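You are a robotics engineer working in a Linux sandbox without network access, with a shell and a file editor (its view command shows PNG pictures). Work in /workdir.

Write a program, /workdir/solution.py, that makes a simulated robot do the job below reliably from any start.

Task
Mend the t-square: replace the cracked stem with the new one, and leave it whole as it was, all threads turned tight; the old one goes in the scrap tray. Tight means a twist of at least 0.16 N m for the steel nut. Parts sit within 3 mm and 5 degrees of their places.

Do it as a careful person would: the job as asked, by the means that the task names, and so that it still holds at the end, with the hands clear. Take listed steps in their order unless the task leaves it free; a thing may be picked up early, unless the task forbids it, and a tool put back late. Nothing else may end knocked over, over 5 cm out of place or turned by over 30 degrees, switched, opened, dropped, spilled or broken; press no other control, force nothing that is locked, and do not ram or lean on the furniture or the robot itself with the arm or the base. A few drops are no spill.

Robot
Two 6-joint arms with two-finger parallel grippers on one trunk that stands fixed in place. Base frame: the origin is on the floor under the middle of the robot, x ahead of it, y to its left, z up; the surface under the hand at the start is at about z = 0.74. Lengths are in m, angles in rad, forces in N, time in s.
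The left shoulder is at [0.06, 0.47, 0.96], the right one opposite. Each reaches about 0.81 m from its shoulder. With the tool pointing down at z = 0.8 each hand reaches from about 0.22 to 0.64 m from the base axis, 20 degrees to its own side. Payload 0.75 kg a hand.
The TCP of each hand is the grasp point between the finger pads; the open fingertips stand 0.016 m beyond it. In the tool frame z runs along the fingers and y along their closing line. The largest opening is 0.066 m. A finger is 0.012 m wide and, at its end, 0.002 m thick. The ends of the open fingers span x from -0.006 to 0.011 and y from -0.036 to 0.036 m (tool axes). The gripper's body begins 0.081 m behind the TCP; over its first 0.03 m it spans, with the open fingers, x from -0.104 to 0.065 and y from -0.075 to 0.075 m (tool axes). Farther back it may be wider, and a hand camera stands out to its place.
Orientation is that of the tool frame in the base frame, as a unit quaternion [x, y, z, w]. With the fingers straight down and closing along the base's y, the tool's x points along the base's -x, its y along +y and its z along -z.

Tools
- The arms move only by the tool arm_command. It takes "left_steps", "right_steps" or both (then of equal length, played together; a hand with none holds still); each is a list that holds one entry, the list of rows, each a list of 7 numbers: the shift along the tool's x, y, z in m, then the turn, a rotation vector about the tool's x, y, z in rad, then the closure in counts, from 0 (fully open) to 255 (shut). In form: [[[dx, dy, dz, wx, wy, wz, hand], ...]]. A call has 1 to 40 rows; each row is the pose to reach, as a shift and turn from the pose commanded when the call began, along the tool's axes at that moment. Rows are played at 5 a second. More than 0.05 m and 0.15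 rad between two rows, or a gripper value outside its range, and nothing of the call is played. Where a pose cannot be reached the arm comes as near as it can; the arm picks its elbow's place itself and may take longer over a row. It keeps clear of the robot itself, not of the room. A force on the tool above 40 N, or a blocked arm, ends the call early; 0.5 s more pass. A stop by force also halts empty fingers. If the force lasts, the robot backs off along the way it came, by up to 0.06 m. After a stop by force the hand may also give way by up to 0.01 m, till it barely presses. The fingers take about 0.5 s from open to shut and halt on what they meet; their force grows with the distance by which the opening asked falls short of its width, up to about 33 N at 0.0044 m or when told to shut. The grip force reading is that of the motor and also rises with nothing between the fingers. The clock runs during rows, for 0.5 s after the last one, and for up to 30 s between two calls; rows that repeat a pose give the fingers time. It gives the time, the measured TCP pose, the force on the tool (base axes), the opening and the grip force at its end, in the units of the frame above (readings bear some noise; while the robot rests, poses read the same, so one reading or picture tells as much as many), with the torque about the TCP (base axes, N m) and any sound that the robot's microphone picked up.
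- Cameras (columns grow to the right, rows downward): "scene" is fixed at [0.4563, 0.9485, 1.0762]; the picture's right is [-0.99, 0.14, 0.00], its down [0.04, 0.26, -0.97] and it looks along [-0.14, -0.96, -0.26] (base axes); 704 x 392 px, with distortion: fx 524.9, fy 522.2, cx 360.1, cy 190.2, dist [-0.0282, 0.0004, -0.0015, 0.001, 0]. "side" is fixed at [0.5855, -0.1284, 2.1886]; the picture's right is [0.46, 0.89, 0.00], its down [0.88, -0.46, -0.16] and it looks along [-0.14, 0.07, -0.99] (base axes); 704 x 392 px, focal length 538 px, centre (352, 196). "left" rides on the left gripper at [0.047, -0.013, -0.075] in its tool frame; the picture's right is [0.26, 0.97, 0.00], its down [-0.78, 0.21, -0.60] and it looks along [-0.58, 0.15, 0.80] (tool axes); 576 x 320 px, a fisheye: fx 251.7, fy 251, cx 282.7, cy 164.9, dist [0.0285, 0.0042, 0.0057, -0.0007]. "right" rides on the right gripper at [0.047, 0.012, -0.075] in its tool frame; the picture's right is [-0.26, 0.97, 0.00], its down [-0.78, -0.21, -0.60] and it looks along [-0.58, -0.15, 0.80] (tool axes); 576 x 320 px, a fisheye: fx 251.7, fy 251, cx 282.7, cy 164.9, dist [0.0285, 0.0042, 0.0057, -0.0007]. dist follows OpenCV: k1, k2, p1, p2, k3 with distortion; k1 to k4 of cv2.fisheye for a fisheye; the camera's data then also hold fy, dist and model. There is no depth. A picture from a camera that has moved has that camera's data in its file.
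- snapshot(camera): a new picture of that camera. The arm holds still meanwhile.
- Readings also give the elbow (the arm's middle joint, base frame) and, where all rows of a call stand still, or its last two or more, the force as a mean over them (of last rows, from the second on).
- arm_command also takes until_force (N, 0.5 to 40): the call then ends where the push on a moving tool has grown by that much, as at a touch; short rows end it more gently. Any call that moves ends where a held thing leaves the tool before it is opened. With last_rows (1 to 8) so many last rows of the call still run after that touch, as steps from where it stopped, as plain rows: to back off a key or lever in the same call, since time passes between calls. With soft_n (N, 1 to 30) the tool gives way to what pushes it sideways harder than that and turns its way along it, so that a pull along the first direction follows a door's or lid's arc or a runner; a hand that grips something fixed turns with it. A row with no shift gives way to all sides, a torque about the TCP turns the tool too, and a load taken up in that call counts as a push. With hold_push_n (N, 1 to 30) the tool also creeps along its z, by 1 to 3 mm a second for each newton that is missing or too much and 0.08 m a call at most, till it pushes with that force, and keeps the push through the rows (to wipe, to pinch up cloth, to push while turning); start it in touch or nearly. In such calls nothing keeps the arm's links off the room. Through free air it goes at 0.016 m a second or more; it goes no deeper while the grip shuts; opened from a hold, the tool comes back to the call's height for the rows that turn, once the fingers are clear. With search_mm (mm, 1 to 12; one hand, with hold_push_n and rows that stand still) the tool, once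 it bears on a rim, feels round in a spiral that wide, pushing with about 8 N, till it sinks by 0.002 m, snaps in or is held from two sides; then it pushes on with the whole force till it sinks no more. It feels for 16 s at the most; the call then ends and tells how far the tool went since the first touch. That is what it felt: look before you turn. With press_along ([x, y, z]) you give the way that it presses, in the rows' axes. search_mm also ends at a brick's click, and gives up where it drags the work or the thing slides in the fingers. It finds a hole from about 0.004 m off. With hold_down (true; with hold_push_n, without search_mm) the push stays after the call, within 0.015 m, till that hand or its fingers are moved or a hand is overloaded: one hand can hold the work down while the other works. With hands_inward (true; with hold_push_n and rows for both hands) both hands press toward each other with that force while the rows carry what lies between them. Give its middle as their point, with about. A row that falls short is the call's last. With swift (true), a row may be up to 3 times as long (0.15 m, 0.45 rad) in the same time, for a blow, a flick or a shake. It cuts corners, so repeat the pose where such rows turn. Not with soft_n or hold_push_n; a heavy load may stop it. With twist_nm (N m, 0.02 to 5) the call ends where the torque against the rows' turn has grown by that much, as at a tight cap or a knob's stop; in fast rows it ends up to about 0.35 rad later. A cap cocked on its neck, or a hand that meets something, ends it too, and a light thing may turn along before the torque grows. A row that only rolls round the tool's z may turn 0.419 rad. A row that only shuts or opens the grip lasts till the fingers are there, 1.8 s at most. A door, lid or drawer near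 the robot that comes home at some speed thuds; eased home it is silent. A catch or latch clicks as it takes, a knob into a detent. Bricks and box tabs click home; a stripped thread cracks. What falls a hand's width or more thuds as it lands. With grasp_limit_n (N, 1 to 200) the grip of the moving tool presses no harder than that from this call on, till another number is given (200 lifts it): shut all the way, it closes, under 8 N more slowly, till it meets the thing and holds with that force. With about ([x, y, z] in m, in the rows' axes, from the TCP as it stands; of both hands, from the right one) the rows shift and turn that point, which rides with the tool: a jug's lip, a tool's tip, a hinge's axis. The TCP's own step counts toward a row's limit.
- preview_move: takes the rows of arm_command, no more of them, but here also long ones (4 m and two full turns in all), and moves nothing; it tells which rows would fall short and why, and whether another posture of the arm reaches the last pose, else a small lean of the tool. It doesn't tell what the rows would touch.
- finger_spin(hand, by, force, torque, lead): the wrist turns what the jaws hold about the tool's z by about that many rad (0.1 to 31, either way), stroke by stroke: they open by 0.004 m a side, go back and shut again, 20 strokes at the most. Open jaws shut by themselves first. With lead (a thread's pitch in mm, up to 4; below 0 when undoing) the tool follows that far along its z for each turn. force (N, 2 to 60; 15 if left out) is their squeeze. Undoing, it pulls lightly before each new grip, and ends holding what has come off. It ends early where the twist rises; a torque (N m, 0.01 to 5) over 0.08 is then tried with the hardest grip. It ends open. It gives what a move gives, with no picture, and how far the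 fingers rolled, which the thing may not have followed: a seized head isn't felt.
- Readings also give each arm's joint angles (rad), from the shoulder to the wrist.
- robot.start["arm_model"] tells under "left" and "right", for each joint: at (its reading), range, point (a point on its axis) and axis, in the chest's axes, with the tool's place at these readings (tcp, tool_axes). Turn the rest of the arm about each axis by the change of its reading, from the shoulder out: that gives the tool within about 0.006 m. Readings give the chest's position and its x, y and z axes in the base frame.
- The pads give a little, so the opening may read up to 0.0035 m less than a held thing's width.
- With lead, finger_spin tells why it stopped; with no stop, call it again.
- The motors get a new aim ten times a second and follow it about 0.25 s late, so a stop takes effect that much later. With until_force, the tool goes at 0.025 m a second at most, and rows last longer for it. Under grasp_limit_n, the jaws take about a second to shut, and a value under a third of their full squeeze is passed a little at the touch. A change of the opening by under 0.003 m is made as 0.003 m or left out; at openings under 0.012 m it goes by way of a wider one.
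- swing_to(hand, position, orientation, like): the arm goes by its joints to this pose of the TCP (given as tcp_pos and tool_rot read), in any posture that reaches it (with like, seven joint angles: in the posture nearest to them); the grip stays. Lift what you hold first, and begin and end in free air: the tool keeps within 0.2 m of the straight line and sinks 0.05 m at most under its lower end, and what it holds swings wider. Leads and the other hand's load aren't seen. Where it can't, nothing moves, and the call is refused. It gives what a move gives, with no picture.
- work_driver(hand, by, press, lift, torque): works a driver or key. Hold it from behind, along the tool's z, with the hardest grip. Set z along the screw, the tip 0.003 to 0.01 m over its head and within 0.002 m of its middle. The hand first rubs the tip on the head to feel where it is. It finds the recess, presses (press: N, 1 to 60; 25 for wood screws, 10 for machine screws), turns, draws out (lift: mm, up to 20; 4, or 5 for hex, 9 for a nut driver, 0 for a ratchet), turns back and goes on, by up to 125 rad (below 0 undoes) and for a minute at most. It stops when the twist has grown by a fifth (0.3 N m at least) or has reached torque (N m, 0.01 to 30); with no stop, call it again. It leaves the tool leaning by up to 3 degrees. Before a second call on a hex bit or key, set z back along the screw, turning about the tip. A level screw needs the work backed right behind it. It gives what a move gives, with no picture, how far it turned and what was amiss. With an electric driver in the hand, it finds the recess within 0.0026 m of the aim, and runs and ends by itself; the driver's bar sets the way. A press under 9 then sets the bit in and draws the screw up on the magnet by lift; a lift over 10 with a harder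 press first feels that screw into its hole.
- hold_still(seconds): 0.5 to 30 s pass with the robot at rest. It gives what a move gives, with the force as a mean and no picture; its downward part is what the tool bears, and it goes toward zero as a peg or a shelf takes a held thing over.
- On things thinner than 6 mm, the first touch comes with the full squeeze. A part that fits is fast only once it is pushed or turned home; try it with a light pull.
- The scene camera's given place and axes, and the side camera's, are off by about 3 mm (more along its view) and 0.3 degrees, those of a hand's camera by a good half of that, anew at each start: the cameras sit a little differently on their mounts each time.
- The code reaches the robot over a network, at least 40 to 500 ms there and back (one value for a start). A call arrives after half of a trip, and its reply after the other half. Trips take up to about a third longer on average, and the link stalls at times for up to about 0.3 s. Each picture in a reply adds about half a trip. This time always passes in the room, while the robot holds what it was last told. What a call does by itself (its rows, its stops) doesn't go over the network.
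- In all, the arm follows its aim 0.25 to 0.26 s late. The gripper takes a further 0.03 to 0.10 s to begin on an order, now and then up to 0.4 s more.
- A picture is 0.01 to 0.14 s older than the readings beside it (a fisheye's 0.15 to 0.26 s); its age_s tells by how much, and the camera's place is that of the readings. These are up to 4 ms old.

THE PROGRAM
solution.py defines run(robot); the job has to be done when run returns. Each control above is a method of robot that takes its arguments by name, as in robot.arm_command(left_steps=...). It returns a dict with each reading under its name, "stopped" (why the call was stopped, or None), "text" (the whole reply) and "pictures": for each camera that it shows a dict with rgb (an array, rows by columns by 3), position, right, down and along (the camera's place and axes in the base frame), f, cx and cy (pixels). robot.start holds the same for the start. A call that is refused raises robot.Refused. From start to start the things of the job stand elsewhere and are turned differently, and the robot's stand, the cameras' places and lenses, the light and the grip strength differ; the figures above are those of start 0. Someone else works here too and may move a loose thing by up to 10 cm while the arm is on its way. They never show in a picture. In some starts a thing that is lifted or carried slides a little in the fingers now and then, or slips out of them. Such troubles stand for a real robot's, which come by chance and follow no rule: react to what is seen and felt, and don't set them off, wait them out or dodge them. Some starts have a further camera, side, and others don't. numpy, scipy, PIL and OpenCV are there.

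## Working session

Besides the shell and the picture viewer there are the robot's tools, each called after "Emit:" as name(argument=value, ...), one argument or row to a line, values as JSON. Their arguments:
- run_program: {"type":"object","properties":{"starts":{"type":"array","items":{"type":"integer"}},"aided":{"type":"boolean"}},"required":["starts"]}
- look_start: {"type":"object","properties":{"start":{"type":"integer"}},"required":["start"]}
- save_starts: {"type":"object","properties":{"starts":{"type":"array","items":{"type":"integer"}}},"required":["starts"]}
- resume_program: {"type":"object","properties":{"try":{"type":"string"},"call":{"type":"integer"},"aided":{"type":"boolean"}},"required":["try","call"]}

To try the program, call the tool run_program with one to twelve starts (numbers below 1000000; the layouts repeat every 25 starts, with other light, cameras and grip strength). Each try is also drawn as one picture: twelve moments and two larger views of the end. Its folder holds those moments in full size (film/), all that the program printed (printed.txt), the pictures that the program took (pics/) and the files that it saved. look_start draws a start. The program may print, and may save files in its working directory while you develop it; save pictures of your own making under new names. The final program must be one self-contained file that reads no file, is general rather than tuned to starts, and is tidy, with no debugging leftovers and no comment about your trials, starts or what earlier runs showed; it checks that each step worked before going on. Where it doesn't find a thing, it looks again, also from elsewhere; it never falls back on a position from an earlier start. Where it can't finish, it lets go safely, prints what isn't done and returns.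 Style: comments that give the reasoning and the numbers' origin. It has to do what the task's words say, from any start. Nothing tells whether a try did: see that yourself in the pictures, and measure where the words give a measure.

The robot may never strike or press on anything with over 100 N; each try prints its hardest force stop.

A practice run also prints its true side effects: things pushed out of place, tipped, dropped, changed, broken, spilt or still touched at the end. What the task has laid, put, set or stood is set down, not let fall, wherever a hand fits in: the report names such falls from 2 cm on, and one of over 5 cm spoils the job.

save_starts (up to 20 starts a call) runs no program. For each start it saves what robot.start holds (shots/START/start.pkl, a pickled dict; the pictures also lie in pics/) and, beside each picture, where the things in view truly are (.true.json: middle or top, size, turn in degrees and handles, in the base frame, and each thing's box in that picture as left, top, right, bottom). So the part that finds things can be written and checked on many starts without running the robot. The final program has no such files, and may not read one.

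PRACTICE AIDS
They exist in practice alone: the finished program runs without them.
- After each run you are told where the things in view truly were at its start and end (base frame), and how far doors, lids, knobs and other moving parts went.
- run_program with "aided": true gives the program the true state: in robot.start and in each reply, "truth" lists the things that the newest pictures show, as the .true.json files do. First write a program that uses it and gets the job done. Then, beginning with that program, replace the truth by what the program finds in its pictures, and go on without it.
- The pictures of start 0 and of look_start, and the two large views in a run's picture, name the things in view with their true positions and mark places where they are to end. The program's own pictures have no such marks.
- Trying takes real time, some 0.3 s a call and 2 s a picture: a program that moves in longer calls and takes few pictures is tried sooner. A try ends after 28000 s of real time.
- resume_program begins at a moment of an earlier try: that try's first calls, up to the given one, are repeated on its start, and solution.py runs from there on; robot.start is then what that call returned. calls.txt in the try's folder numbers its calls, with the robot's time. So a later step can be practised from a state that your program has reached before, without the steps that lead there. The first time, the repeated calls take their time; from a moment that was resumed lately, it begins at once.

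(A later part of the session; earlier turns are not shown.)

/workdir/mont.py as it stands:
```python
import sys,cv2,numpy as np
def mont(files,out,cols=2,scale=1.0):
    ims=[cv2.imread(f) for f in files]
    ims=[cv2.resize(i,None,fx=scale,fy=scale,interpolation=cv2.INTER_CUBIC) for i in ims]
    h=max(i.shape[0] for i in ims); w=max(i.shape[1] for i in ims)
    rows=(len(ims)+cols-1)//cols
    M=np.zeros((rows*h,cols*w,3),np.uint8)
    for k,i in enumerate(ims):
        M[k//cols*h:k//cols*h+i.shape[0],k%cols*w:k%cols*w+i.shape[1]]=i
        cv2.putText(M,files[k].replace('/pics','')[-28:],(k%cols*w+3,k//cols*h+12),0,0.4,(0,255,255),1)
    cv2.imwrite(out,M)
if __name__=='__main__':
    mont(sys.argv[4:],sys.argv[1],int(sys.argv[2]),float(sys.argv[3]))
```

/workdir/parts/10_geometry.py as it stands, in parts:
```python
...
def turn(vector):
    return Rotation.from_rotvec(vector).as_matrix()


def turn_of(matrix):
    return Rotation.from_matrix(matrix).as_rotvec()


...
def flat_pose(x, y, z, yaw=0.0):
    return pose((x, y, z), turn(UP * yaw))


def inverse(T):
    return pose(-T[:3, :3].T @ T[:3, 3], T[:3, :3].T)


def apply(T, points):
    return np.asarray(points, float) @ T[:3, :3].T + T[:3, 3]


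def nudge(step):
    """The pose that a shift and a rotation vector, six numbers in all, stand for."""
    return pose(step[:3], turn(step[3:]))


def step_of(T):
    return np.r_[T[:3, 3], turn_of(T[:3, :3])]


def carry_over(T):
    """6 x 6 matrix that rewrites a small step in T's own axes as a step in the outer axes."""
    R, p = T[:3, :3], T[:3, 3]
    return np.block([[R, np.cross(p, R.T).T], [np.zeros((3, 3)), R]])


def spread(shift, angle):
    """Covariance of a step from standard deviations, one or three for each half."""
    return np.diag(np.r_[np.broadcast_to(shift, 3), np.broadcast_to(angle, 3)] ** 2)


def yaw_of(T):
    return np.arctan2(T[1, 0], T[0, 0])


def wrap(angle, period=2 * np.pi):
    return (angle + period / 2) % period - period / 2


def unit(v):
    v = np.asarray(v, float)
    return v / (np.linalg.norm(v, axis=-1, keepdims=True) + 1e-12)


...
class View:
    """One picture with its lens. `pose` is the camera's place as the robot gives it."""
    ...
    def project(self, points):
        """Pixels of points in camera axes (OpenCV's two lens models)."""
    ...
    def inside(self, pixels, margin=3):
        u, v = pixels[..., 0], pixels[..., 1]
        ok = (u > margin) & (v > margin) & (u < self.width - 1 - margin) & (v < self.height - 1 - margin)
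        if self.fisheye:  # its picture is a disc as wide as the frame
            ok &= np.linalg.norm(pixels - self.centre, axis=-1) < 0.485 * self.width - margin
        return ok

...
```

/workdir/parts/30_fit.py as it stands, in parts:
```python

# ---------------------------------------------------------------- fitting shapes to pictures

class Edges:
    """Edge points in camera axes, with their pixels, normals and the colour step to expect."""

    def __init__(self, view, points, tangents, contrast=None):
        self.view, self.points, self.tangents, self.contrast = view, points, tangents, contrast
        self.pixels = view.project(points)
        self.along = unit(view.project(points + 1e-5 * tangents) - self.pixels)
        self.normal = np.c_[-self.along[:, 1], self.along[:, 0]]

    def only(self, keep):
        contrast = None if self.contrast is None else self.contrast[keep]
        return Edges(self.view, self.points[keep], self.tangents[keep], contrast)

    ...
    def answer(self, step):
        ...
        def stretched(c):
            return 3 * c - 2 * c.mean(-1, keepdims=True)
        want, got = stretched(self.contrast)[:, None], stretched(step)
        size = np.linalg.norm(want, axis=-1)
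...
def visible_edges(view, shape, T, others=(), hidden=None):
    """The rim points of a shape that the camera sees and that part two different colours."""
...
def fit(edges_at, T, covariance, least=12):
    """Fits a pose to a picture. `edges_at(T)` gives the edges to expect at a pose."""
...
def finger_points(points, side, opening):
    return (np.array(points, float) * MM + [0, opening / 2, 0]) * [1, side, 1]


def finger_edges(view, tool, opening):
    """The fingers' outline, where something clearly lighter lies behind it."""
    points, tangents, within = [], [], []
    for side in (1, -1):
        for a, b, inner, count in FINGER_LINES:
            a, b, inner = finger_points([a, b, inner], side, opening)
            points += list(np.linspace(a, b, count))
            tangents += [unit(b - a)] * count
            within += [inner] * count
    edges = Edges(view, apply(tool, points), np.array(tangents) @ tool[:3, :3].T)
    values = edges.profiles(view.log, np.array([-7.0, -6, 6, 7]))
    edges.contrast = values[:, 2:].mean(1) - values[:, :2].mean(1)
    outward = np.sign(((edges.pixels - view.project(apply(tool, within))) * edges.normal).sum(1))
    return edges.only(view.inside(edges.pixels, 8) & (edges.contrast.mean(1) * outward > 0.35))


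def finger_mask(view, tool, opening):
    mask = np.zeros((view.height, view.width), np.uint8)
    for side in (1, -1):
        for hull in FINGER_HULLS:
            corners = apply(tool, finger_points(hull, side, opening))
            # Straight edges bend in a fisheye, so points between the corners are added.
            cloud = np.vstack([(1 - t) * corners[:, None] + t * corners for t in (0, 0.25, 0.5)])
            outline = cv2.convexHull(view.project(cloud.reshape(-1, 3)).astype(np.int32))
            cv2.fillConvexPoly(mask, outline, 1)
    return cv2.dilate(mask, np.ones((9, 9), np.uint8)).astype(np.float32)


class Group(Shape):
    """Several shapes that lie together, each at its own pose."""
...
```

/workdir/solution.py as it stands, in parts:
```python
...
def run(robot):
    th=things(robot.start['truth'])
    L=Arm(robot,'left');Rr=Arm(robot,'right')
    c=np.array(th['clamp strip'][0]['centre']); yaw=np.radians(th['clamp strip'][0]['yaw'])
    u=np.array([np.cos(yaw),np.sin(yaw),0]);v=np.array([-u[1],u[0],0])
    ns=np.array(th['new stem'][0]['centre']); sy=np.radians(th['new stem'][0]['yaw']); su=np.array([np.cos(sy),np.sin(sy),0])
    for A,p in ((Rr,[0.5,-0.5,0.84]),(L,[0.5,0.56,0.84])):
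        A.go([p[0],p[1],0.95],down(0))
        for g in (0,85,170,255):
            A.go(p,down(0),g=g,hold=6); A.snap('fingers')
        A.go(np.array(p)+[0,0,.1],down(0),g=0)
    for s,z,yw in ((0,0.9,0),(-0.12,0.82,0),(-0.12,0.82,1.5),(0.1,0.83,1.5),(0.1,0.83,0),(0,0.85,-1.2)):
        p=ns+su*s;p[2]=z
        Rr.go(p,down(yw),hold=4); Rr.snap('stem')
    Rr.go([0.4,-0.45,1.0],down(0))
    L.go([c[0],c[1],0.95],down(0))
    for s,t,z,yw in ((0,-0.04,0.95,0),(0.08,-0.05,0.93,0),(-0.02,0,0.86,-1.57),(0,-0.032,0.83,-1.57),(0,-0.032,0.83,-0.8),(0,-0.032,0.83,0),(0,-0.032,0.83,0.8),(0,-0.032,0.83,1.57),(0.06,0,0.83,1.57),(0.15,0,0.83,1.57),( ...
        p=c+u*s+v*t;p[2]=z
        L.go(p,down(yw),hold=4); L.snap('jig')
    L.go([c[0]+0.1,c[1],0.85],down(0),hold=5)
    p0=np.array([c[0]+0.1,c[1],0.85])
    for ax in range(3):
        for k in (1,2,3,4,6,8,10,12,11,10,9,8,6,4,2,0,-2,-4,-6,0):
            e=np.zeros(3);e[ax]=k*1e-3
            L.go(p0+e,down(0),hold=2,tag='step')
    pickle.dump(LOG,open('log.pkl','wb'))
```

```bash
cd /workdir; python3 - <<'E'
s=open('parts/30_fit.py').read()
old=s[s.index('def finger_edges'):s.index('def finger_mask')]
new='''def finger_edges(view, tool, opening):
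    """The fingers' outline: dark inside, lighter outside, whatever lies behind it."""
    points, tangents, within = [], [], []
    for side in (1, -1):
        for a, b, inner, count in FINGER_LINES:
            a, b, inner = finger_points([a, b, inner], side, opening)
            points += list(np.linspace(a, b, count))
            tangents += [unit(b - a)] * count
            within += [inner] * count
    edges = Edges(view, apply(tool, points), np.array(tangents) @ tool[:3, :3].T, any_hue=True)
    outward = np.sign(((edges.pixels - view.project(apply(tool, within))) * edges.normal).sum(1))
    edges.contrast = outward[:, None] * np.ones(3)
    return edges.only(view.inside(edges.pixels, 8))


'''
s=s.replace(old,new)
s=s.replace('''    def __init__(self, view, points, tangents, contrast=None):
        self.view, self.points, self.tangents, self.contrast = view, points, tangents, contrast
''','''    def __init__(self, view, points, tangents, contrast=None, any_hue=False):
        self.view, self.points, self.tangents = view, points, tangents
        self.contrast, self.any_hue = contrast, any_hue
''')
s=s.replace("self.tangents[keep], contrast)","self.tangents[keep], contrast, self.any_hue)")
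s=s.replace('''            return 3 * c - 2 * c.mean(-1, keepdims=True)
''','''            grey = c.mean(-1, keepdims=True)
            return grey + (c - grey) * (0 if self.any_hue else 3)
''')
open('parts/30_fit.py','w').write(s)
E
cat > parts/40_arm.py <<'E'


# ---------------------------------------------------------------- the arms

class GiveUp(Exception):
    """A step could not be finished; the text says which."""


MOVING = [0, 1, 3, 4, 5, 6]  # the third of the seven joints read is fixed
OPENING = 0.066


def downward(yaw):
    """Fingers straight down, the side away from the camera (the tool's -x) facing `yaw`."""
    return turn(UP * yaw) @ np.diag([-1.0, 1.0, -1.0])


class Chain:
    """The arm's kinematics, from the axes that the robot gives at the start."""

    def __init__(self, model, chest):
        self.zero = np.array(model["at"])[MOVING]
        self.low, self.high = np.array(model["range"])[MOVING].T
        self.points = np.array(model["point"])[MOVING] + chest
        self.axes = unit(np.array(model["axis"])[MOVING])
        self.tool = pose(np.array(model["tcp"]) + chest,
                         Rotation.from_matrix(np.array(model["tool_axes"]).T).as_matrix())
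        self.shoulder = self.points[1]

    def forward(self, q, jacobian=False):
        T, lines = np.eye(4), []
        for point, axis, R in zip(self.points, self.axes, turn(self.axes * (q - self.zero)[:, None])):
            lines.append((apply(T, point), T[:3, :3] @ axis))
            T = T @ pose(point - R @ point, R)
        T = T @ self.tool
        if not jacobian:
            return T
        points, axes = np.array(lines).transpose(1, 0, 2)
        return T, np.c_[np.cross(axes, T[:3, 3] - points), axes].T

    def solve(self, target, q):
        """Joint angles for a pose, near q; None if the arm does not get there."""
        q = np.array(q, float)
        for _ in range(40):
            T, J = self.forward(q, True)
            miss = gap(T, target)
            if np.abs(miss).max() < 1e-6:
                return q
            step = np.linalg.solve(J.T @ J + 1e-7 * np.eye(6), J.T @ miss)
            q += step * min(1, 0.4 / np.abs(step).max())
            q[2] = max(q[2], self.low[2] + 0.02)  # the elbow stays up
        return None

    def allows(self, q, margin=0.04):
        return q is not None and (q > self.low + margin).all() and (q < self.high - margin).all()


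def gap(a, b):
    """Shift and turn, in base axes, from pose a to pose b."""
    return np.r_[b[:3, 3] - a[:3, 3], turn_of(b[:3, :3] @ a[:3, :3].T)]


def shifted(T, step):
    step = np.r_[step, np.zeros(6)][:6]
    return pose(T[:3, 3] + step[:3], turn(step[3:]) @ T[:3, :3])


class Arm:
    """One arm, commanded in true poses of its TCP.

    Two things stand between a command and the fingertips. Friction lets each joint trail its
    command by up to `play`, so every row is pushed on by that much in the way the joint has to
    go. And the readings are some mm and degrees off the truth: `error` (shift and turn about the
    TCP, in axes that swing with the arm) is kept up to date from the hand camera's pictures.
    """

    def __init__(self, robot, side):
        self.robot, self.side = robot, side
        self.chain = Chain(robot.start["arm_model"][side], np.array(robot.start["chest position"]))
        self.error = np.zeros(6)
        self.play = np.array([3.0, 10.0, 7.0, 8.0, 3.0, 4.0]) * 1e-3  # until it is measured
        self.sag = np.array([0.0, -10.0, 3.0, 0.0, -2.5, 0.0]) * 1e-3  # lag in mid-play
        self.slack = -self.sag
        self.closure = 0.0
        self.take(robot.start)
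        self.command = self.q.copy()

    def take(self, reply):
        """Notes a reply's readings. The TCP reads finer than the joints, so it refines them."""
        self.reply, side = reply, self.side
        q = np.array(reply[side + "_joint angles"])[MOVING]
        T, J = self.chain.forward(q, True)
        self.read = pose(reply[side + "_tcp_pos"], T[:3, :3])
        J = J[:3]
        self.q = q + J.T @ np.linalg.solve(J @ J.T + 0.02 * np.eye(3), self.read[:3, 3] - T[:3, 3])
        self.opening = reply[side + "_gripper_width"]

    def swing(self, T):
        """6 x 6 matrix from the axes of `error` to base axes, with the TCP at T."""
        out = T[:2, 3] - self.chain.shoulder[:2]
        return np.kron(np.eye(2), turn(UP * np.arctan2(out[1], out[0])))

    @property
    def tool(self):
        """Where the TCP truly is."""
        return shifted(self.read, self.swing(self.read) @ self.error)

    def reading_at(self, T):
        return shifted(T, -self.swing(T) @ self.error)

    def joints_at(self, T):
        """Joint angles for a true pose, the wrist within half a turn; None if out of reach."""
        out, now = T[:2, 3] - self.chain.shoulder[:2], self.chain.tool[:2, 3] - self.chain.shoulder[:2]
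        q = np.array([0.0, 0.5, 1.4, 0.0, 1.25, 0.0])
        swung = wrap(np.arctan2(out[1], out[0]) - np.arctan2(now[1], now[0]))
        q[0] = self.chain.zero[0] + swung * self.chain.axes[0, 2]
        target = self.reading_at(T)
        apart = self.chain.forward(q)[:3, :3].T @ target[:3, :3]
        q[5] = -yaw_of(apart) * -np.sign(self.chain.axes[5] @ self.chain.tool[:3, 2])
        q = self.chain.solve(target, q)
        if q is not None:
            q[5] = wrap(q[5])
        return q if self.chain.allows(q) else None

    def line(self, q, goal, speed):
        """Joint angles, one for each row, along a straight line from q to the joints `goal`."""
        a, b = self.chain.forward(q), self.chain.forward(goal)
        # The wrist cannot pass its stop, so the turn about the vertical follows the joints.
        axes = self.chain.axes
        spin = (goal[0] - q[0]) * np.sign(axes[0, 2]) + (goal[5] - q[5]) * np.sign(axes[5, 2])
        spin += wrap(yaw_of(b @ inverse(a)) - spin)
        rest = turn_of(turn(-UP * spin) @ b[:3, :3] @ a[:3, :3].T)
        count = int(np.ceil(max(np.linalg.norm(b[:3, 3] - a[:3, 3]) / (0.2 * speed),
                                (abs(spin) + np.linalg.norm(rest)) / 0.11, 1)))
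        path = []
        for share in np.arange(1, count + 1) / count:
            T = pose(a[:3, 3] + share * (b[:3, 3] - a[:3, 3]),
                     turn(UP * spin * share) @ turn(rest * share) @ a[:3, :3])
            q = self.chain.solve(T, q)
            if not self.chain.allows(q, 0.0):
                raise GiveUp(f"the {self.side} arm cannot follow a way that it needs")
            path.append(q)
        return path

    def send(self, commands, closures=None, **options):
        """Plays joint commands as rows; the reply's readings are noted."""
        closures = [self.closure] * len(commands) if closures is None else closures
        for first in range(0, len(commands), 40):
            origin = inverse(self.chain.forward(self.command))
            batch = list(zip(commands, closures))[first:first + 40]
            steps = [step_of(origin @ self.chain.forward(c)) for c, _ in batch]
            # Rows turn from the call's first pose, so a call ends before half a turn is reached.
            wide = [k for k, step in enumerate(steps) if np.linalg.norm(step[3:]) > 2.8]
            if wide:
                cut = first + wide[0]
                self.send(commands[first:cut], closures[first:cut], **options)
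                return self.send(commands[cut:], closures[cut:], **options)
            rows = [[float(x) for x in step] + [float(c)] for step, (_, c) in zip(steps, batch)]
            self.take(self.robot.arm_command(**{self.side + "_steps": [rows]}, **options))
            self.command, self.closure = batch[-1][0].copy(), batch[-1][1]
            if self.reply["stopped"] or "out of reach" in self.reply["text"]:
                self.forget_command()
                break
        return self.reply

    def forget_command(self):
        """After the robot has changed the command by itself, it is taken to be in mid-play."""
        self.slack = np.zeros(6)
        self.command = self.q + self.sag

    def follow(self, path, hold=1, free=True, **options):
        """Moves the joints along a path, each pushed through its play."""
        commands, last, slack = [], self.q.copy(), self.slack.copy()
        offset = self.command - self.q - self.slack
        for q in path:
            moving = np.abs(q - last) > 4e-4
            slack = np.where(moving, np.sign(q - last) * self.play, slack)
            last = np.where(moving, q, last)
            commands.append(last + slack + offset)
        before = self.q.copy()
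        self.send(commands + commands[-1:] * hold, **options)
        if not self.reply["stopped"]:
            lag = self.command - self.q - offset
            went = np.abs(self.q - before) > 3e-3
            if free:
                self.slack = np.where(went, slack, np.clip(lag, -self.play, self.play))
            else:
                self.slack = lag
        return self.reply

    def go(self, *poses, speed=0.15, **options):
        """Straight lines through true poses."""
        path, q = [], self.q
        for T in poses:
            goal = self.joints_at(T)
            if goal is None:
                raise GiveUp(f"the {self.side} arm cannot reach {np.round(T[:3, 3], 3)}")
            path += self.line(q, goal, speed)
            q = goal
        return self.follow(path, **options)

    def settle(self, T, across=0.4 * MM, height=1.0 * MM, angle=0.7 * DEG, point=(0, 0, 0)):
        """Corrects until a point of the tool is where it would be with the TCP at T."""
        for _ in range(8):
            miss = gap(self.tool @ pose(point), T @ pose(point))
            if np.hypot(*miss[:2]) < across and abs(miss[2]) < height and np.abs(miss[3:]).max() < angle:
                return True
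            J = self.chain.forward(self.q, True)[1]
            J[:3] += np.cross(J[3:].T, self.read[:3, :3] @ point).T
            # The big joints stick and jump by a millimetre, so the wrist does what it can.
            weight = 1 / np.array([across, across, height, angle, angle, angle]) ** 2
            step = np.linalg.solve(J, miss)
            if abs(miss[2]) < height:
                W = J[:, 3:]
                fine = np.linalg.solve(W.T @ (weight[:, None] * W), W.T @ (weight * miss))
                if (np.abs(miss - W @ fine) * np.sqrt(weight)).max() < 0.8:
                    step = np.r_[0, 0, 0, fine]
            self.follow([self.q + step])
        return False

    def measure_play(self):
        """Rocks every joint to and fro; half of what it loses on turning round is its play."""
        swing = np.array([0.02, 0.045, -0.035, 0.035, 0.025, 0.03])
        centre, lags = self.command.copy(), []
        for way in (1, -1, 1):
            for share in (0.75, 1.0):
                self.send([centre + way * share * swing] * 2)
            lags.append(self.command - self.q)
        found = np.abs(lags[0] + lags[2] - 2 * lags[1]) / 4
        self.sag = (lags[0] + lags[2] + 2 * lags[1]) / 4
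        # Too much would overshoot back and forth; too little only takes one more correction.
        self.play = np.clip(0.85 * found, 1e-3, 0.02)
        self.slack = np.sign(swing) * self.play

    def jaws(self, opening, **options):
        """Opens or shuts the fingers to a width, the arm standing still."""
        closure = float(np.clip(255 * (1 - opening / OPENING), 0, 255))
        return self.send([self.command] * 2, [closure] * 2, **options)
E
cat > parts/50_world.py <<'E'


# ---------------------------------------------------------------- what is where

MAT = 0.74


class Thing:
    """Something that lies flat at a known height; its x, y and yaw are part of the map."""

    def __init__(self, name, shape, index):
        self.name, self.shape, self.span = name, shape, slice(index, index + 3)
        self.z = MAT


class Map:
    """A Kalman filter over both arms' reading errors and the things' places.

    A picture shows only how a thing lies to the camera. But things lie level at known heights,
    which gives the hand's true lean and height, and the arm's travel between pictures sorts
    out the rest.
    """

    ERROR = spread(5 * MM, 3 * DEG)  # "some millimetres and mostly 2 to 6 degrees"

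    def __init__(self, arms):
        self.arms = arms
        self.spans = {arm: slice(6 * k, 6 * k + 6) for k, arm in enumerate(arms)}
        self.state = np.zeros(6 * len(arms))
        self.covariance = np.kron(np.eye(len(arms)), self.ERROR)
        self.last = {arm: arm.read for arm in arms}

    def add(self, name, shape):
        thing = Thing(name, shape, len(self.state))
        self.state = np.r_[self.state, 0, 0, 0]
        self.covariance = np.pad(self.covariance, (0, 3))
        return thing

    def pose(self, thing):
        x, y, yaw = self.state[thing.span]
        return flat_pose(x, y, thing.z, yaw)

    def put(self, thing, T, shift, angle):
        """Sets a thing's place anew, as uncertain as given."""
        self.state[thing.span], thing.z = (T[0, 3], T[1, 3], yaw_of(T)), T[2, 3]
        self.covariance[thing.span, :] = self.covariance[:, thing.span] = 0
        self.covariance[thing.span, thing.span] = np.diag([shift, shift, angle]) ** 2

    def loosen(self, thing, shift, angle):
        self.covariance[thing.span, thing.span] += np.diag([shift, shift, angle]) ** 2

    def drift(self, arm):
        """The reading error changes with posture: about 3 % of the way, and with the wrist's turn."""
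        moved = gap(self.last[arm], arm.read)
        way, turned = np.linalg.norm(moved[:3]), np.linalg.norm(moved[3:])
        self.last[arm] = arm.read
        span = self.spans[arm]
        self.covariance[span, span] += spread(min(0.25 * MM + 0.03 * way + 0.7 * MM * turned, 5 * MM),
                                              min(0.1 * DEG + 4 * DEG * way + 0.25 * DEG * turned, 1.5 * DEG))

    def expect(self, arm, thing):
        """The thing's pose in camera axes, how the state moves it, and its covariance."""
        camera = inverse(arm.tool @ inverse(arm.mount))
        T = self.pose(thing)
        H = np.zeros((6, len(self.state)))
        H[:, self.spans[arm]] = -carry_over(camera @ pose(arm.tool[:3, 3])) @ arm.swing(arm.read)
        H[:, thing.span] = carry_over(camera @ pose(T[:3, 3]))[:, [0, 1, 5]]
        return camera @ T, H, H @ self.covariance @ H.T

    def correct(self, arm, thing, found):
        expected, H, prior = self.expect(arm, thing)
        gain = self.covariance @ H.T @ np.linalg.inv(prior)
        self.state = self.state + gain @ step_of(found.T @ inverse(expected))
        self.covariance = self.covariance - gain @ (prior - found.covariance) @ gain.T
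        self.covariance = (self.covariance + self.covariance.T) / 2
        for each in self.arms:
            each.error = self.state[self.spans[each]]
E
cat > exp_common.py <<'E'

import pickle
LOG=[]
class Spy:
    def __init__(s,robot): s.r=robot; s.start=robot.start; s.Refused=robot.Refused; s.n=0
    def __getattr__(s,name):
        def call(**kw):
            r=getattr(s.r,name)(**kw); s.n+=1; s.last=r
            LOG.append((name,kw,r)); return r
        return call
def tr(robot,name):
    return [(t['centre'],t['yaw'],t['tilt']) for t in robot.last.get('truth',[]) if t['name']==name and 'centre' in t]
def extra(r):
    return [l for l in r['text'].split('\n') if not any(l.startswith(k) for k in ('left_','right_','chest','time','left joints','right joints'))]
def rep(robot,arm,tag,W=None,jig=None):
    r=arm.reply; T=arm.tool if W is None else inverse(W.pose(jig))@arm.tool
    print(f'[{robot.n}] {tag} t={r["time"]} tcp',np.round(T[:3,3]*1e3,1),'tilt',np.round(T[:2,2]/DEG,1),'j6 %.2f'%arm.q[5],'w',arm.opening,'F',r.get(arm.side+'_mean force',r[arm.side+'_force']),'M',r[arm.side+'_ft_torque'],'g',r[arm.side+'_grasp_force'],r['stopped'],extra(r))
def snap(robot,arm,W):
    V=View(robot.snapshot(camera=arm.side)['pictures'][arm.side]); W.drift(arm); return V
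def calib(robot,arm,W):
    V=snap(robot,arm,W)
    if not hasattr(arm,'mount'): arm.mount=inverse(V.pose)@arm.read; arm.mcov=spread(2*MM,.12*DEG)
    f=fit(lambda T:finger_edges(V,T,arm.opening),arm.mount,arm.mcov); print('mount',f.support,inverse(f.T)[:3,3]*1e3)
    if f.support>.6: arm.mount=f.T; arm.mcov=f.covariance
    return V
def look(robot,arm,W,thing,V=None,others=()):
    V=V or snap(robot,arm,W); T,H,S=W.expect(arm,thing); hid=finger_mask(V,arm.mount,arm.opening)
    f=fit(lambda T:visible_edges(V,thing.shape,T,others,hid),T,S); b=inverse(W.pose(thing))@arm.tool
    if f.support>.4: W.correct(arm,thing,f)
    a=inverse(W.pose(thing))@arm.tool
    print(f'[{robot.n}] look',thing.name,'%.2f %d'%(f.support,f.count),'change',np.round(gap(b,a)[:3]*1e3,2),np.round(gap(b,a)[3:]/DEG,2),'err',np.round(arm.error[:3]*1e3,1),np.round(arm.error[3:]/DEG,1),'yaw %.1f'%(yaw_of(W.pose(thing))/DEG))
    return V,f
def jig_with(stem,strip,nuts):
    return Group([(JIG,pose())]+[(STEM,pose((0,0,STEM_SEAT)))]*stem+[(STRIP,pose((0,0,STRIP_SEAT)))]*strip+[(NUT,pose((0,s*STUD_Y,NUT_SEAT))) for s in nuts])
def setup(robot):
    th={t['name']:t for t in robot.start['truth'] if 'centre' in t}
    L=Arm(robot,'left');R=Arm(robot,'right');W=Map([L,R]);jig=W.add('jig',jig_with(1,1,(1,-1)))
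    c=th['clamp strip']; W.put(jig,flat_pose(*c['centre'][:2],MAT,c['yaw']*DEG),5*MM,1*DEG)
    return L,R,W,jig,th
def run(robot):
    try: main(Spy(robot))
    finally: pickle.dump(LOG,open('log.pkl','wb'))
E
cat > e1.py <<'E'
def main(robot):
    L,R,W,jig,th=setup(robot)
    R.go(pose((0.35,-0.45,1.0),downward(0)))
    J=lambda x,y,z,yaw:W.pose(jig)@pose((x,y,z),downward(yaw))
    L.go(J(.05,-.04,.2,1.57)); L.measure_play(); print('play',L.play*1e3,'sag',L.sag*1e3)
    V=calib(robot,L,W); look(robot,L,W,jig,V)
    for side in (-1,1):
        y=side*STUD_Y
        L.go(J(0,y,.11,0),J(0,y,.085,0)); rep(robot,L,'above',W,jig); look(robot,L,W,jig)
        n=robot.n; print(L.settle(J(0,y,.08,0)),robot.n-n); rep(robot,L,'settled',W,jig); look(robot,L,W,jig)
        L.jaws(.036)
        L.go(J(0,y,.060,0),speed=.04); rep(robot,L,'down',W,jig); n=robot.n; print(L.settle(J(0,y,.060,0)),robot.n-n); rep(robot,L,'settled',W,jig); look(robot,L,W,jig)
        L.jaws(0); rep(robot,L,'shut',W,jig); snap(robot,L,W)
        for k in range(12):
            L.take(robot.finger_spin(hand='left',by=-6.28,force=30,lead=-1.0)); L.forget_command(); rep(robot,L,'spin',W,jig); snap(robot,L,W); print(tr(robot,'steel nut'))
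            if L.opening<.025: break
        break
E
cat > build.sh <<'E'
#!/bin/bash
cd /workdir; cat parts/*.py "$@" > solution.py; python3 -c "import ast;ast.parse(open('solution.py').read())"
E
chmod +x build.sh; ./build.sh exp_common.py e1.py; python3 - <<'E'
from dev import *
class R: start=pickle.load(open('shots/1/start.pkl','rb'))
for side in ('left','right'):
    A=Arm(R,side); y=.2 if side=='left' else -.2
    for yaw in (0,1.5,-1.5,3):
        q=A.joints_at(pose((.45,y,.8),downward(yaw))); t=time.time(); print(q,len(A.line(A.q,q,.15)) if q is not None else None,time.time()-t)
E
```

```text
[0.61 0.63 1.53 0.   0.98 0.6 ] 9 0.00501251220703125
[0.61 0.63 1.53 0.   0.98 2.1 ] 14 0.006563663482666016
[ 0.61  0.63  1.53 -0.    0.98 -0.89] 14 0.006534576416015625
[ 0.61  0.63  1.53 -0.    0.98 -2.68] 30 0.014050722122192383
[0.61 0.63 1.53 0.   0.98 0.6 ] 9 0.0052492618560791016
[ 0.61  0.63  1.53 -0.    0.98 -0.9 ] 14 0.006485939025878906
[0.61 0.63 1.53 0.   0.98 2.1 ] 14 0.006483793258666992
[ 0.61  0.63  1.53 -0.    0.98 -2.4 ] 28 0.012712955474853516
```

Emit:
run_program(
  starts=[1],
  aided=true,
)

```text
start 1: the program ran to its end; ended at 226 s after 34 calls; force stops 0; side effects: square nut is still touched; picture: runs/005_start1/film.png
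truly, at the start (base frame, m): setting jig middle [0.39, 0.069, 0.754], turned -98.0 degrees; walnut square head middle [0.408, 0.208, 0.772], turned -98.0 degrees; new stem middle [0.461, -0.255, 0.762], turned 155.0 degrees; clamp strip middle [0.408, 0.208, 0.777], turned -98.0 degrees; steel nut middle [0.377, 0.212, 0.787], turned -98.0 degrees; steel nut middle [0.44, 0.204, 0.787], turned -98.0 degrees; cracked stem middle [0.391, 0.075, 0.771], turned -98.0 degrees; scrap tray top [0.471, 0.376, 0.744], turned -7.0 degrees; scrap tray middle [0.471, 0.376, 0.755], turned -7.0 degrees; spare stem board middle [0.461, -0.255, 0.75], turned 155.0 degrees
truly, at the end (base frame, m): setting jig middle [0.391, 0.069, 0.754], turned -98.0 degrees; walnut square head middle [0.41, 0.207, 0.772], turned -98.0 degrees; new stem middle [0.461, -0.255, 0.762], turned 155.0 degrees; clamp strip middle [0.41, 0.207, 0.777], turned -98.0 degrees; steel nut middle [0.378, 0.211, 0.79], turned 126.0 degrees; steel nut middle [0.442, 0.203, 0.787], turned -98.0 degrees; cracked stem middle [0.392, 0.075, 0.771], turned -98.0 degrees; scrap tray top [0.471, 0.376, 0.744], turned -7.0 degrees; scrap tray middle [0.471, 0.376, 0.755], turned -7.0 degrees; spare stem board middle [0.461, -0.255, 0.75], turned 155.0 degrees
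play [2.29756737 9.33519544 5.77837715 1.35263526 1.62852688 1.        ] sag [-1.6305741  -4.02893379 -2.88380803  7.89024329  1.12594393 -3.72281863]
mount 0.8390804597701149 [ 48.22345926 -11.78025792 -76.3606338 ]
[9] look jig 0.84 476 change [-5.4  -2.43  3.13] [-2.49 -0.74  0.92] err [-3.5  1.8  3.1] [-2.1  1.5  0.9] yaw -98.0
[10] above t=17.2 tcp [  1.1 -30.3  87.7] tilt [0.2 0.1] j6 -0.98 w 0.066 F [-0.3, -1.2, 1.3] M [0.06, 0.07, 0.05] g 0.1 None []
[11] look jig 0.83 456 change [-0.56  1.18 -1.31] [0.22 0.33 0.77] err [-2.7  2.8  1.8] [-1.8  1.4  1.7] yaw -98.0
True 3
[14] settled t=21.0 tcp [ -0.1 -31.8  79.2] tilt [ 0.  -0.1] j6 -1.00 w 0.066 F [0.7, -0.6, 2.1] M [0.01, 0.08, 0.03] g 0.0 None []
[15] look jig 0.82 445 change [0.09 0.16 0.02] [-0.03  0.03  0.03] err [-2.5  2.8  1.8] [-1.8  1.5  1.8] yaw -98.0
[17] down t=24.2 tcp [ -1.2 -33.2  61.3] tilt [-0.2 -0.5] j6 -1.01 w 0.036 F [-0.1, 0.1, 1.7] M [0.05, 0.11, 0.02] g 0.1 None []
False 8
[25] settled t=33.1 tcp [ -0.1 -32.7  58.8] tilt [ 0.1 -0.1] j6 -1.01 w 0.036 F [0.0, 0.3, -2.4] M [-0.01, -0.04, -0.02] g 0.1 None []
[26] look jig 0.74 308 change [-0.05  0.16  0.02] [0.08 0.03 0.09] err [-2.4  3.   1.8] [-1.7  1.4  1.9] yaw -98.0
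[27] shut t=34.8 tcp [ -0.1 -32.5  59.7] tilt [-0.1 -0.1] j6 -1.01 w 0.022 F [-0.65, 0.7, -0.37] M [-0.02, -0.05, -0.03] g 26.1 None []
[29] spin t=83.3 tcp [ -3.7 -31.4  64. ] tilt [1.  1.2] j6 2.09 w 0.0658 F [0.29, -0.26, 0.02] M [0.04, -0.02, -0.01] g 0.0 None ['fingers rolled: -6.283', 'strokes: 4']
[([0.377, 0.212, 0.788], -114.0, 0), ([0.44, 0.204, 0.787], -98.0, 0)]
[31] spin t=168.5 tcp [ -2.1 -31.2  58.1] tilt [ 0.6 -0.3] j6 1.98 w 0.0655 F [0.19, 0.04, 0.06] M [-0.06, -0.06, 0.05] g 0.1 None ['fingers rolled: -6.283', 'strokes: 5']
[([0.377, 0.212, 0.789], -120.0, 0), ([0.441, 0.204, 0.787], -97.0, 0)]
[33] spin t=225.5 tcp [-15.1 -39.4  50.1] tilt [-0.8 -2.3] j6 -0.49 w 0.0112 F [-0.15, 0.49, 4.81] M [-0.04, 0.04, 0.03] g 26.0 the grip shut on nothing ['fingers rolled: -3.84', 'strokes: 2', 'stopped: the grip shut on nothing']
[([0.378, 0.211, 0.79], 126.0, 0), ([0.442, 0.203, 0.787], -98.0, 0)]
```

```bash
cd /workdir; P=runs/005_start1/pics; python3 mont.py v/a.png 3 1 $(ls $P/*_left.png | tail -6); python3 - <<'E'
from dev import *
L=pickle.load(open('runs/005_start1/log.pkl','rb'))
class R: start=pickle.load(open('shots/1/start.pkl','rb'))
A=Arm(R,'left'); qc=A.q.copy()
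for n,(name,kw,r) in enumerate(L[:27]):
    if 'left_steps' in kw:
        c0=qc.copy(); T0=A.chain.forward(qc)
        for row in kw['left_steps'][0]: qc=A.chain.solve(T0@nudge(np.array(row[:6])),qc)
        q0=A.q.copy();A.take(r)
        print(n+1,'dcmd',np.round((qc-c0)*1e3),'dq',np.round((A.q-q0)*1e3),'lag',np.round((qc-A.q)*1e3),r['left_tcp_pos'])
E
```

```text
2 dcmd [ 423.  114.   73.  -10. -213.  286.] dq [ 424.  107.   81.  -17. -204.  288.] lag [-1.  7. -8.  7. -9. -2.] [0.361, 0.1659, 0.9418]
3 dcmd [ 15.  34. -26.  26.  19.  22.] dq [ 17.  34. -26.  18.  10.  30.] lag [ -3.   7.  -8.  15.   0. -10.] [0.3568, 0.155, 0.9346]
4 dcmd [ 5. 11. -9.  9.  6.  7.] dq [ 1. 10. -7. 15.  5.  0.] lag [  2.   8. -10.   9.   2.  -2.] [0.355, 0.1524, 0.9321]
5 dcmd [-35. -79.  61. -61. -44. -52.] dq [-29. -53.  44. -59. -36. -46.] lag [ -4. -18.   7.   6.  -6.  -9.] [0.369, 0.1721, 0.9427]
6 dcmd [ -5. -11.   9.  -9.  -6.  -8.] dq [ -5. -14.  12.  -9. -12. -12.] lag [ -4. -15.   4.   6.  -1.  -4.] [0.3709, 0.1754, 0.9453]
7 dcmd [ 35.  79. -61.  61.  44.  52.] dq [ 32.  59. -51.  59.  45.  51.] lag [-1.  5. -6.  9. -2. -3.] [0.3566, 0.1547, 0.9345]
8 dcmd [ 5. 11. -9.  9.  6.  7.] dq [ 4. 10. -6.  7.  0.  8.] lag [ 1.  6. -9. 10.  4. -3.] [0.3554, 0.1517, 0.9318]
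10 dcmd [ -111.    83.   296.   -71.  -420. -1675.] dq [ -107.    80.   278.   -65.  -412. -1666.] lag [ -3.   9.   9.   4.  -4. -12.] [0.38, 0.2056, 0.8246]
12 dcmd [ -0.   7.  14.   9. -19. -30.] dq [ -0.  11.   9.   3. -16. -39.] lag [-3.  5. 15. 10. -7. -3.] [0.3784, 0.2063, 0.8179]
13 dcmd [ 0. -0.  0.  4.  8. 12.] dq [-1.  0.  2.  7.  7.  7.] lag [-2.  5. 13.  7. -5.  2.] [0.3763, 0.2071, 0.8174]
14 dcmd [-0. -0.  0. -4. -9.  1.] dq [-0. -0.  0. -2. -7.  7.] lag [-2.  5. 13.  5. -7. -5.] [0.3774, 0.2066, 0.8174]
16 dcmd [0. 0. 0. 0. 0. 0.] dq [-0.  1.  7. -2. -8.  0.] lag [-2.  4.  6.  7.  1. -5.] [0.3767, 0.2076, 0.8154]
17 dcmd [  5.  39.   9.  -3. -47.  -3.] dq [ -0.  36.   5.  -0. -35.  -3.] lag [  3.   7.   9.   5. -11.  -4.] [0.376, 0.208, 0.7995]
18 dcmd [  1.   3.   1.  -2. -13.   5.] dq [  0.   1.   2.  -5. -21.   7.] lag [ 4.  8.  8.  8. -4. -7.] [0.3787, 0.2063, 0.7987]
19 dcmd [  0.  -0.   0.   9.  11. -11.] dq [  1.   1.  -0.   7.   9. -13.] lag [ 3.  8.  8. 10. -2. -4.] [0.3766, 0.2067, 0.7983]
20 dcmd [ 0. -0.  0. -5. -5.  9.] dq [ 0.  1.  0.  0. -7.  2.] lag [ 3.  7.  8.  5. -0.  3.] [0.3773, 0.2059, 0.798]
21 dcmd [ 0. -0.  0. -3.  7.  6.] dq [-0. -0.  1. -0.  5.  7.] lag [3. 7. 7. 2. 2. 2.] [0.3763, 0.2069, 0.7979]
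22 dcmd [ 0. -0.  0. -2. -7. -3.] dq [ 1.  0.  1. -9. -2.  4.] lag [ 3.  7.  6.  9. -3. -5.] [0.3769, 0.2076, 0.7976]
23 dcmd [-0. -0.  0.  7. -4. -3.] dq [ 2.  1. -0.  0. -1.  0.] lag [ 0.  6.  7. 15. -6. -9.] [0.3764, 0.2066, 0.7974]
24 dcmd [ 0. -0.  0. -6. -2.  5.] dq [ 0.  1.  1.  0.  0. -0.] lag [ 0.  5.  6.  9. -9. -4.] [0.376, 0.2069, 0.7968]
25 dcmd [ -4. -16. -13.   8.   8.  -9.] dq [-3. -0. -1.  6. -0. -9.] lag [ -1. -11.  -6.  11.  -0.  -4.] [0.3764, 0.2069, 0.797]
27 dcmd [0. 0. 0. 0. 0. 0.] dq [ 0. -1. -2.  0.  5. -0.] lag [ -1. -10.  -4.  11.  -5.  -4.] [0.3764, 0.2068, 0.7979]
```

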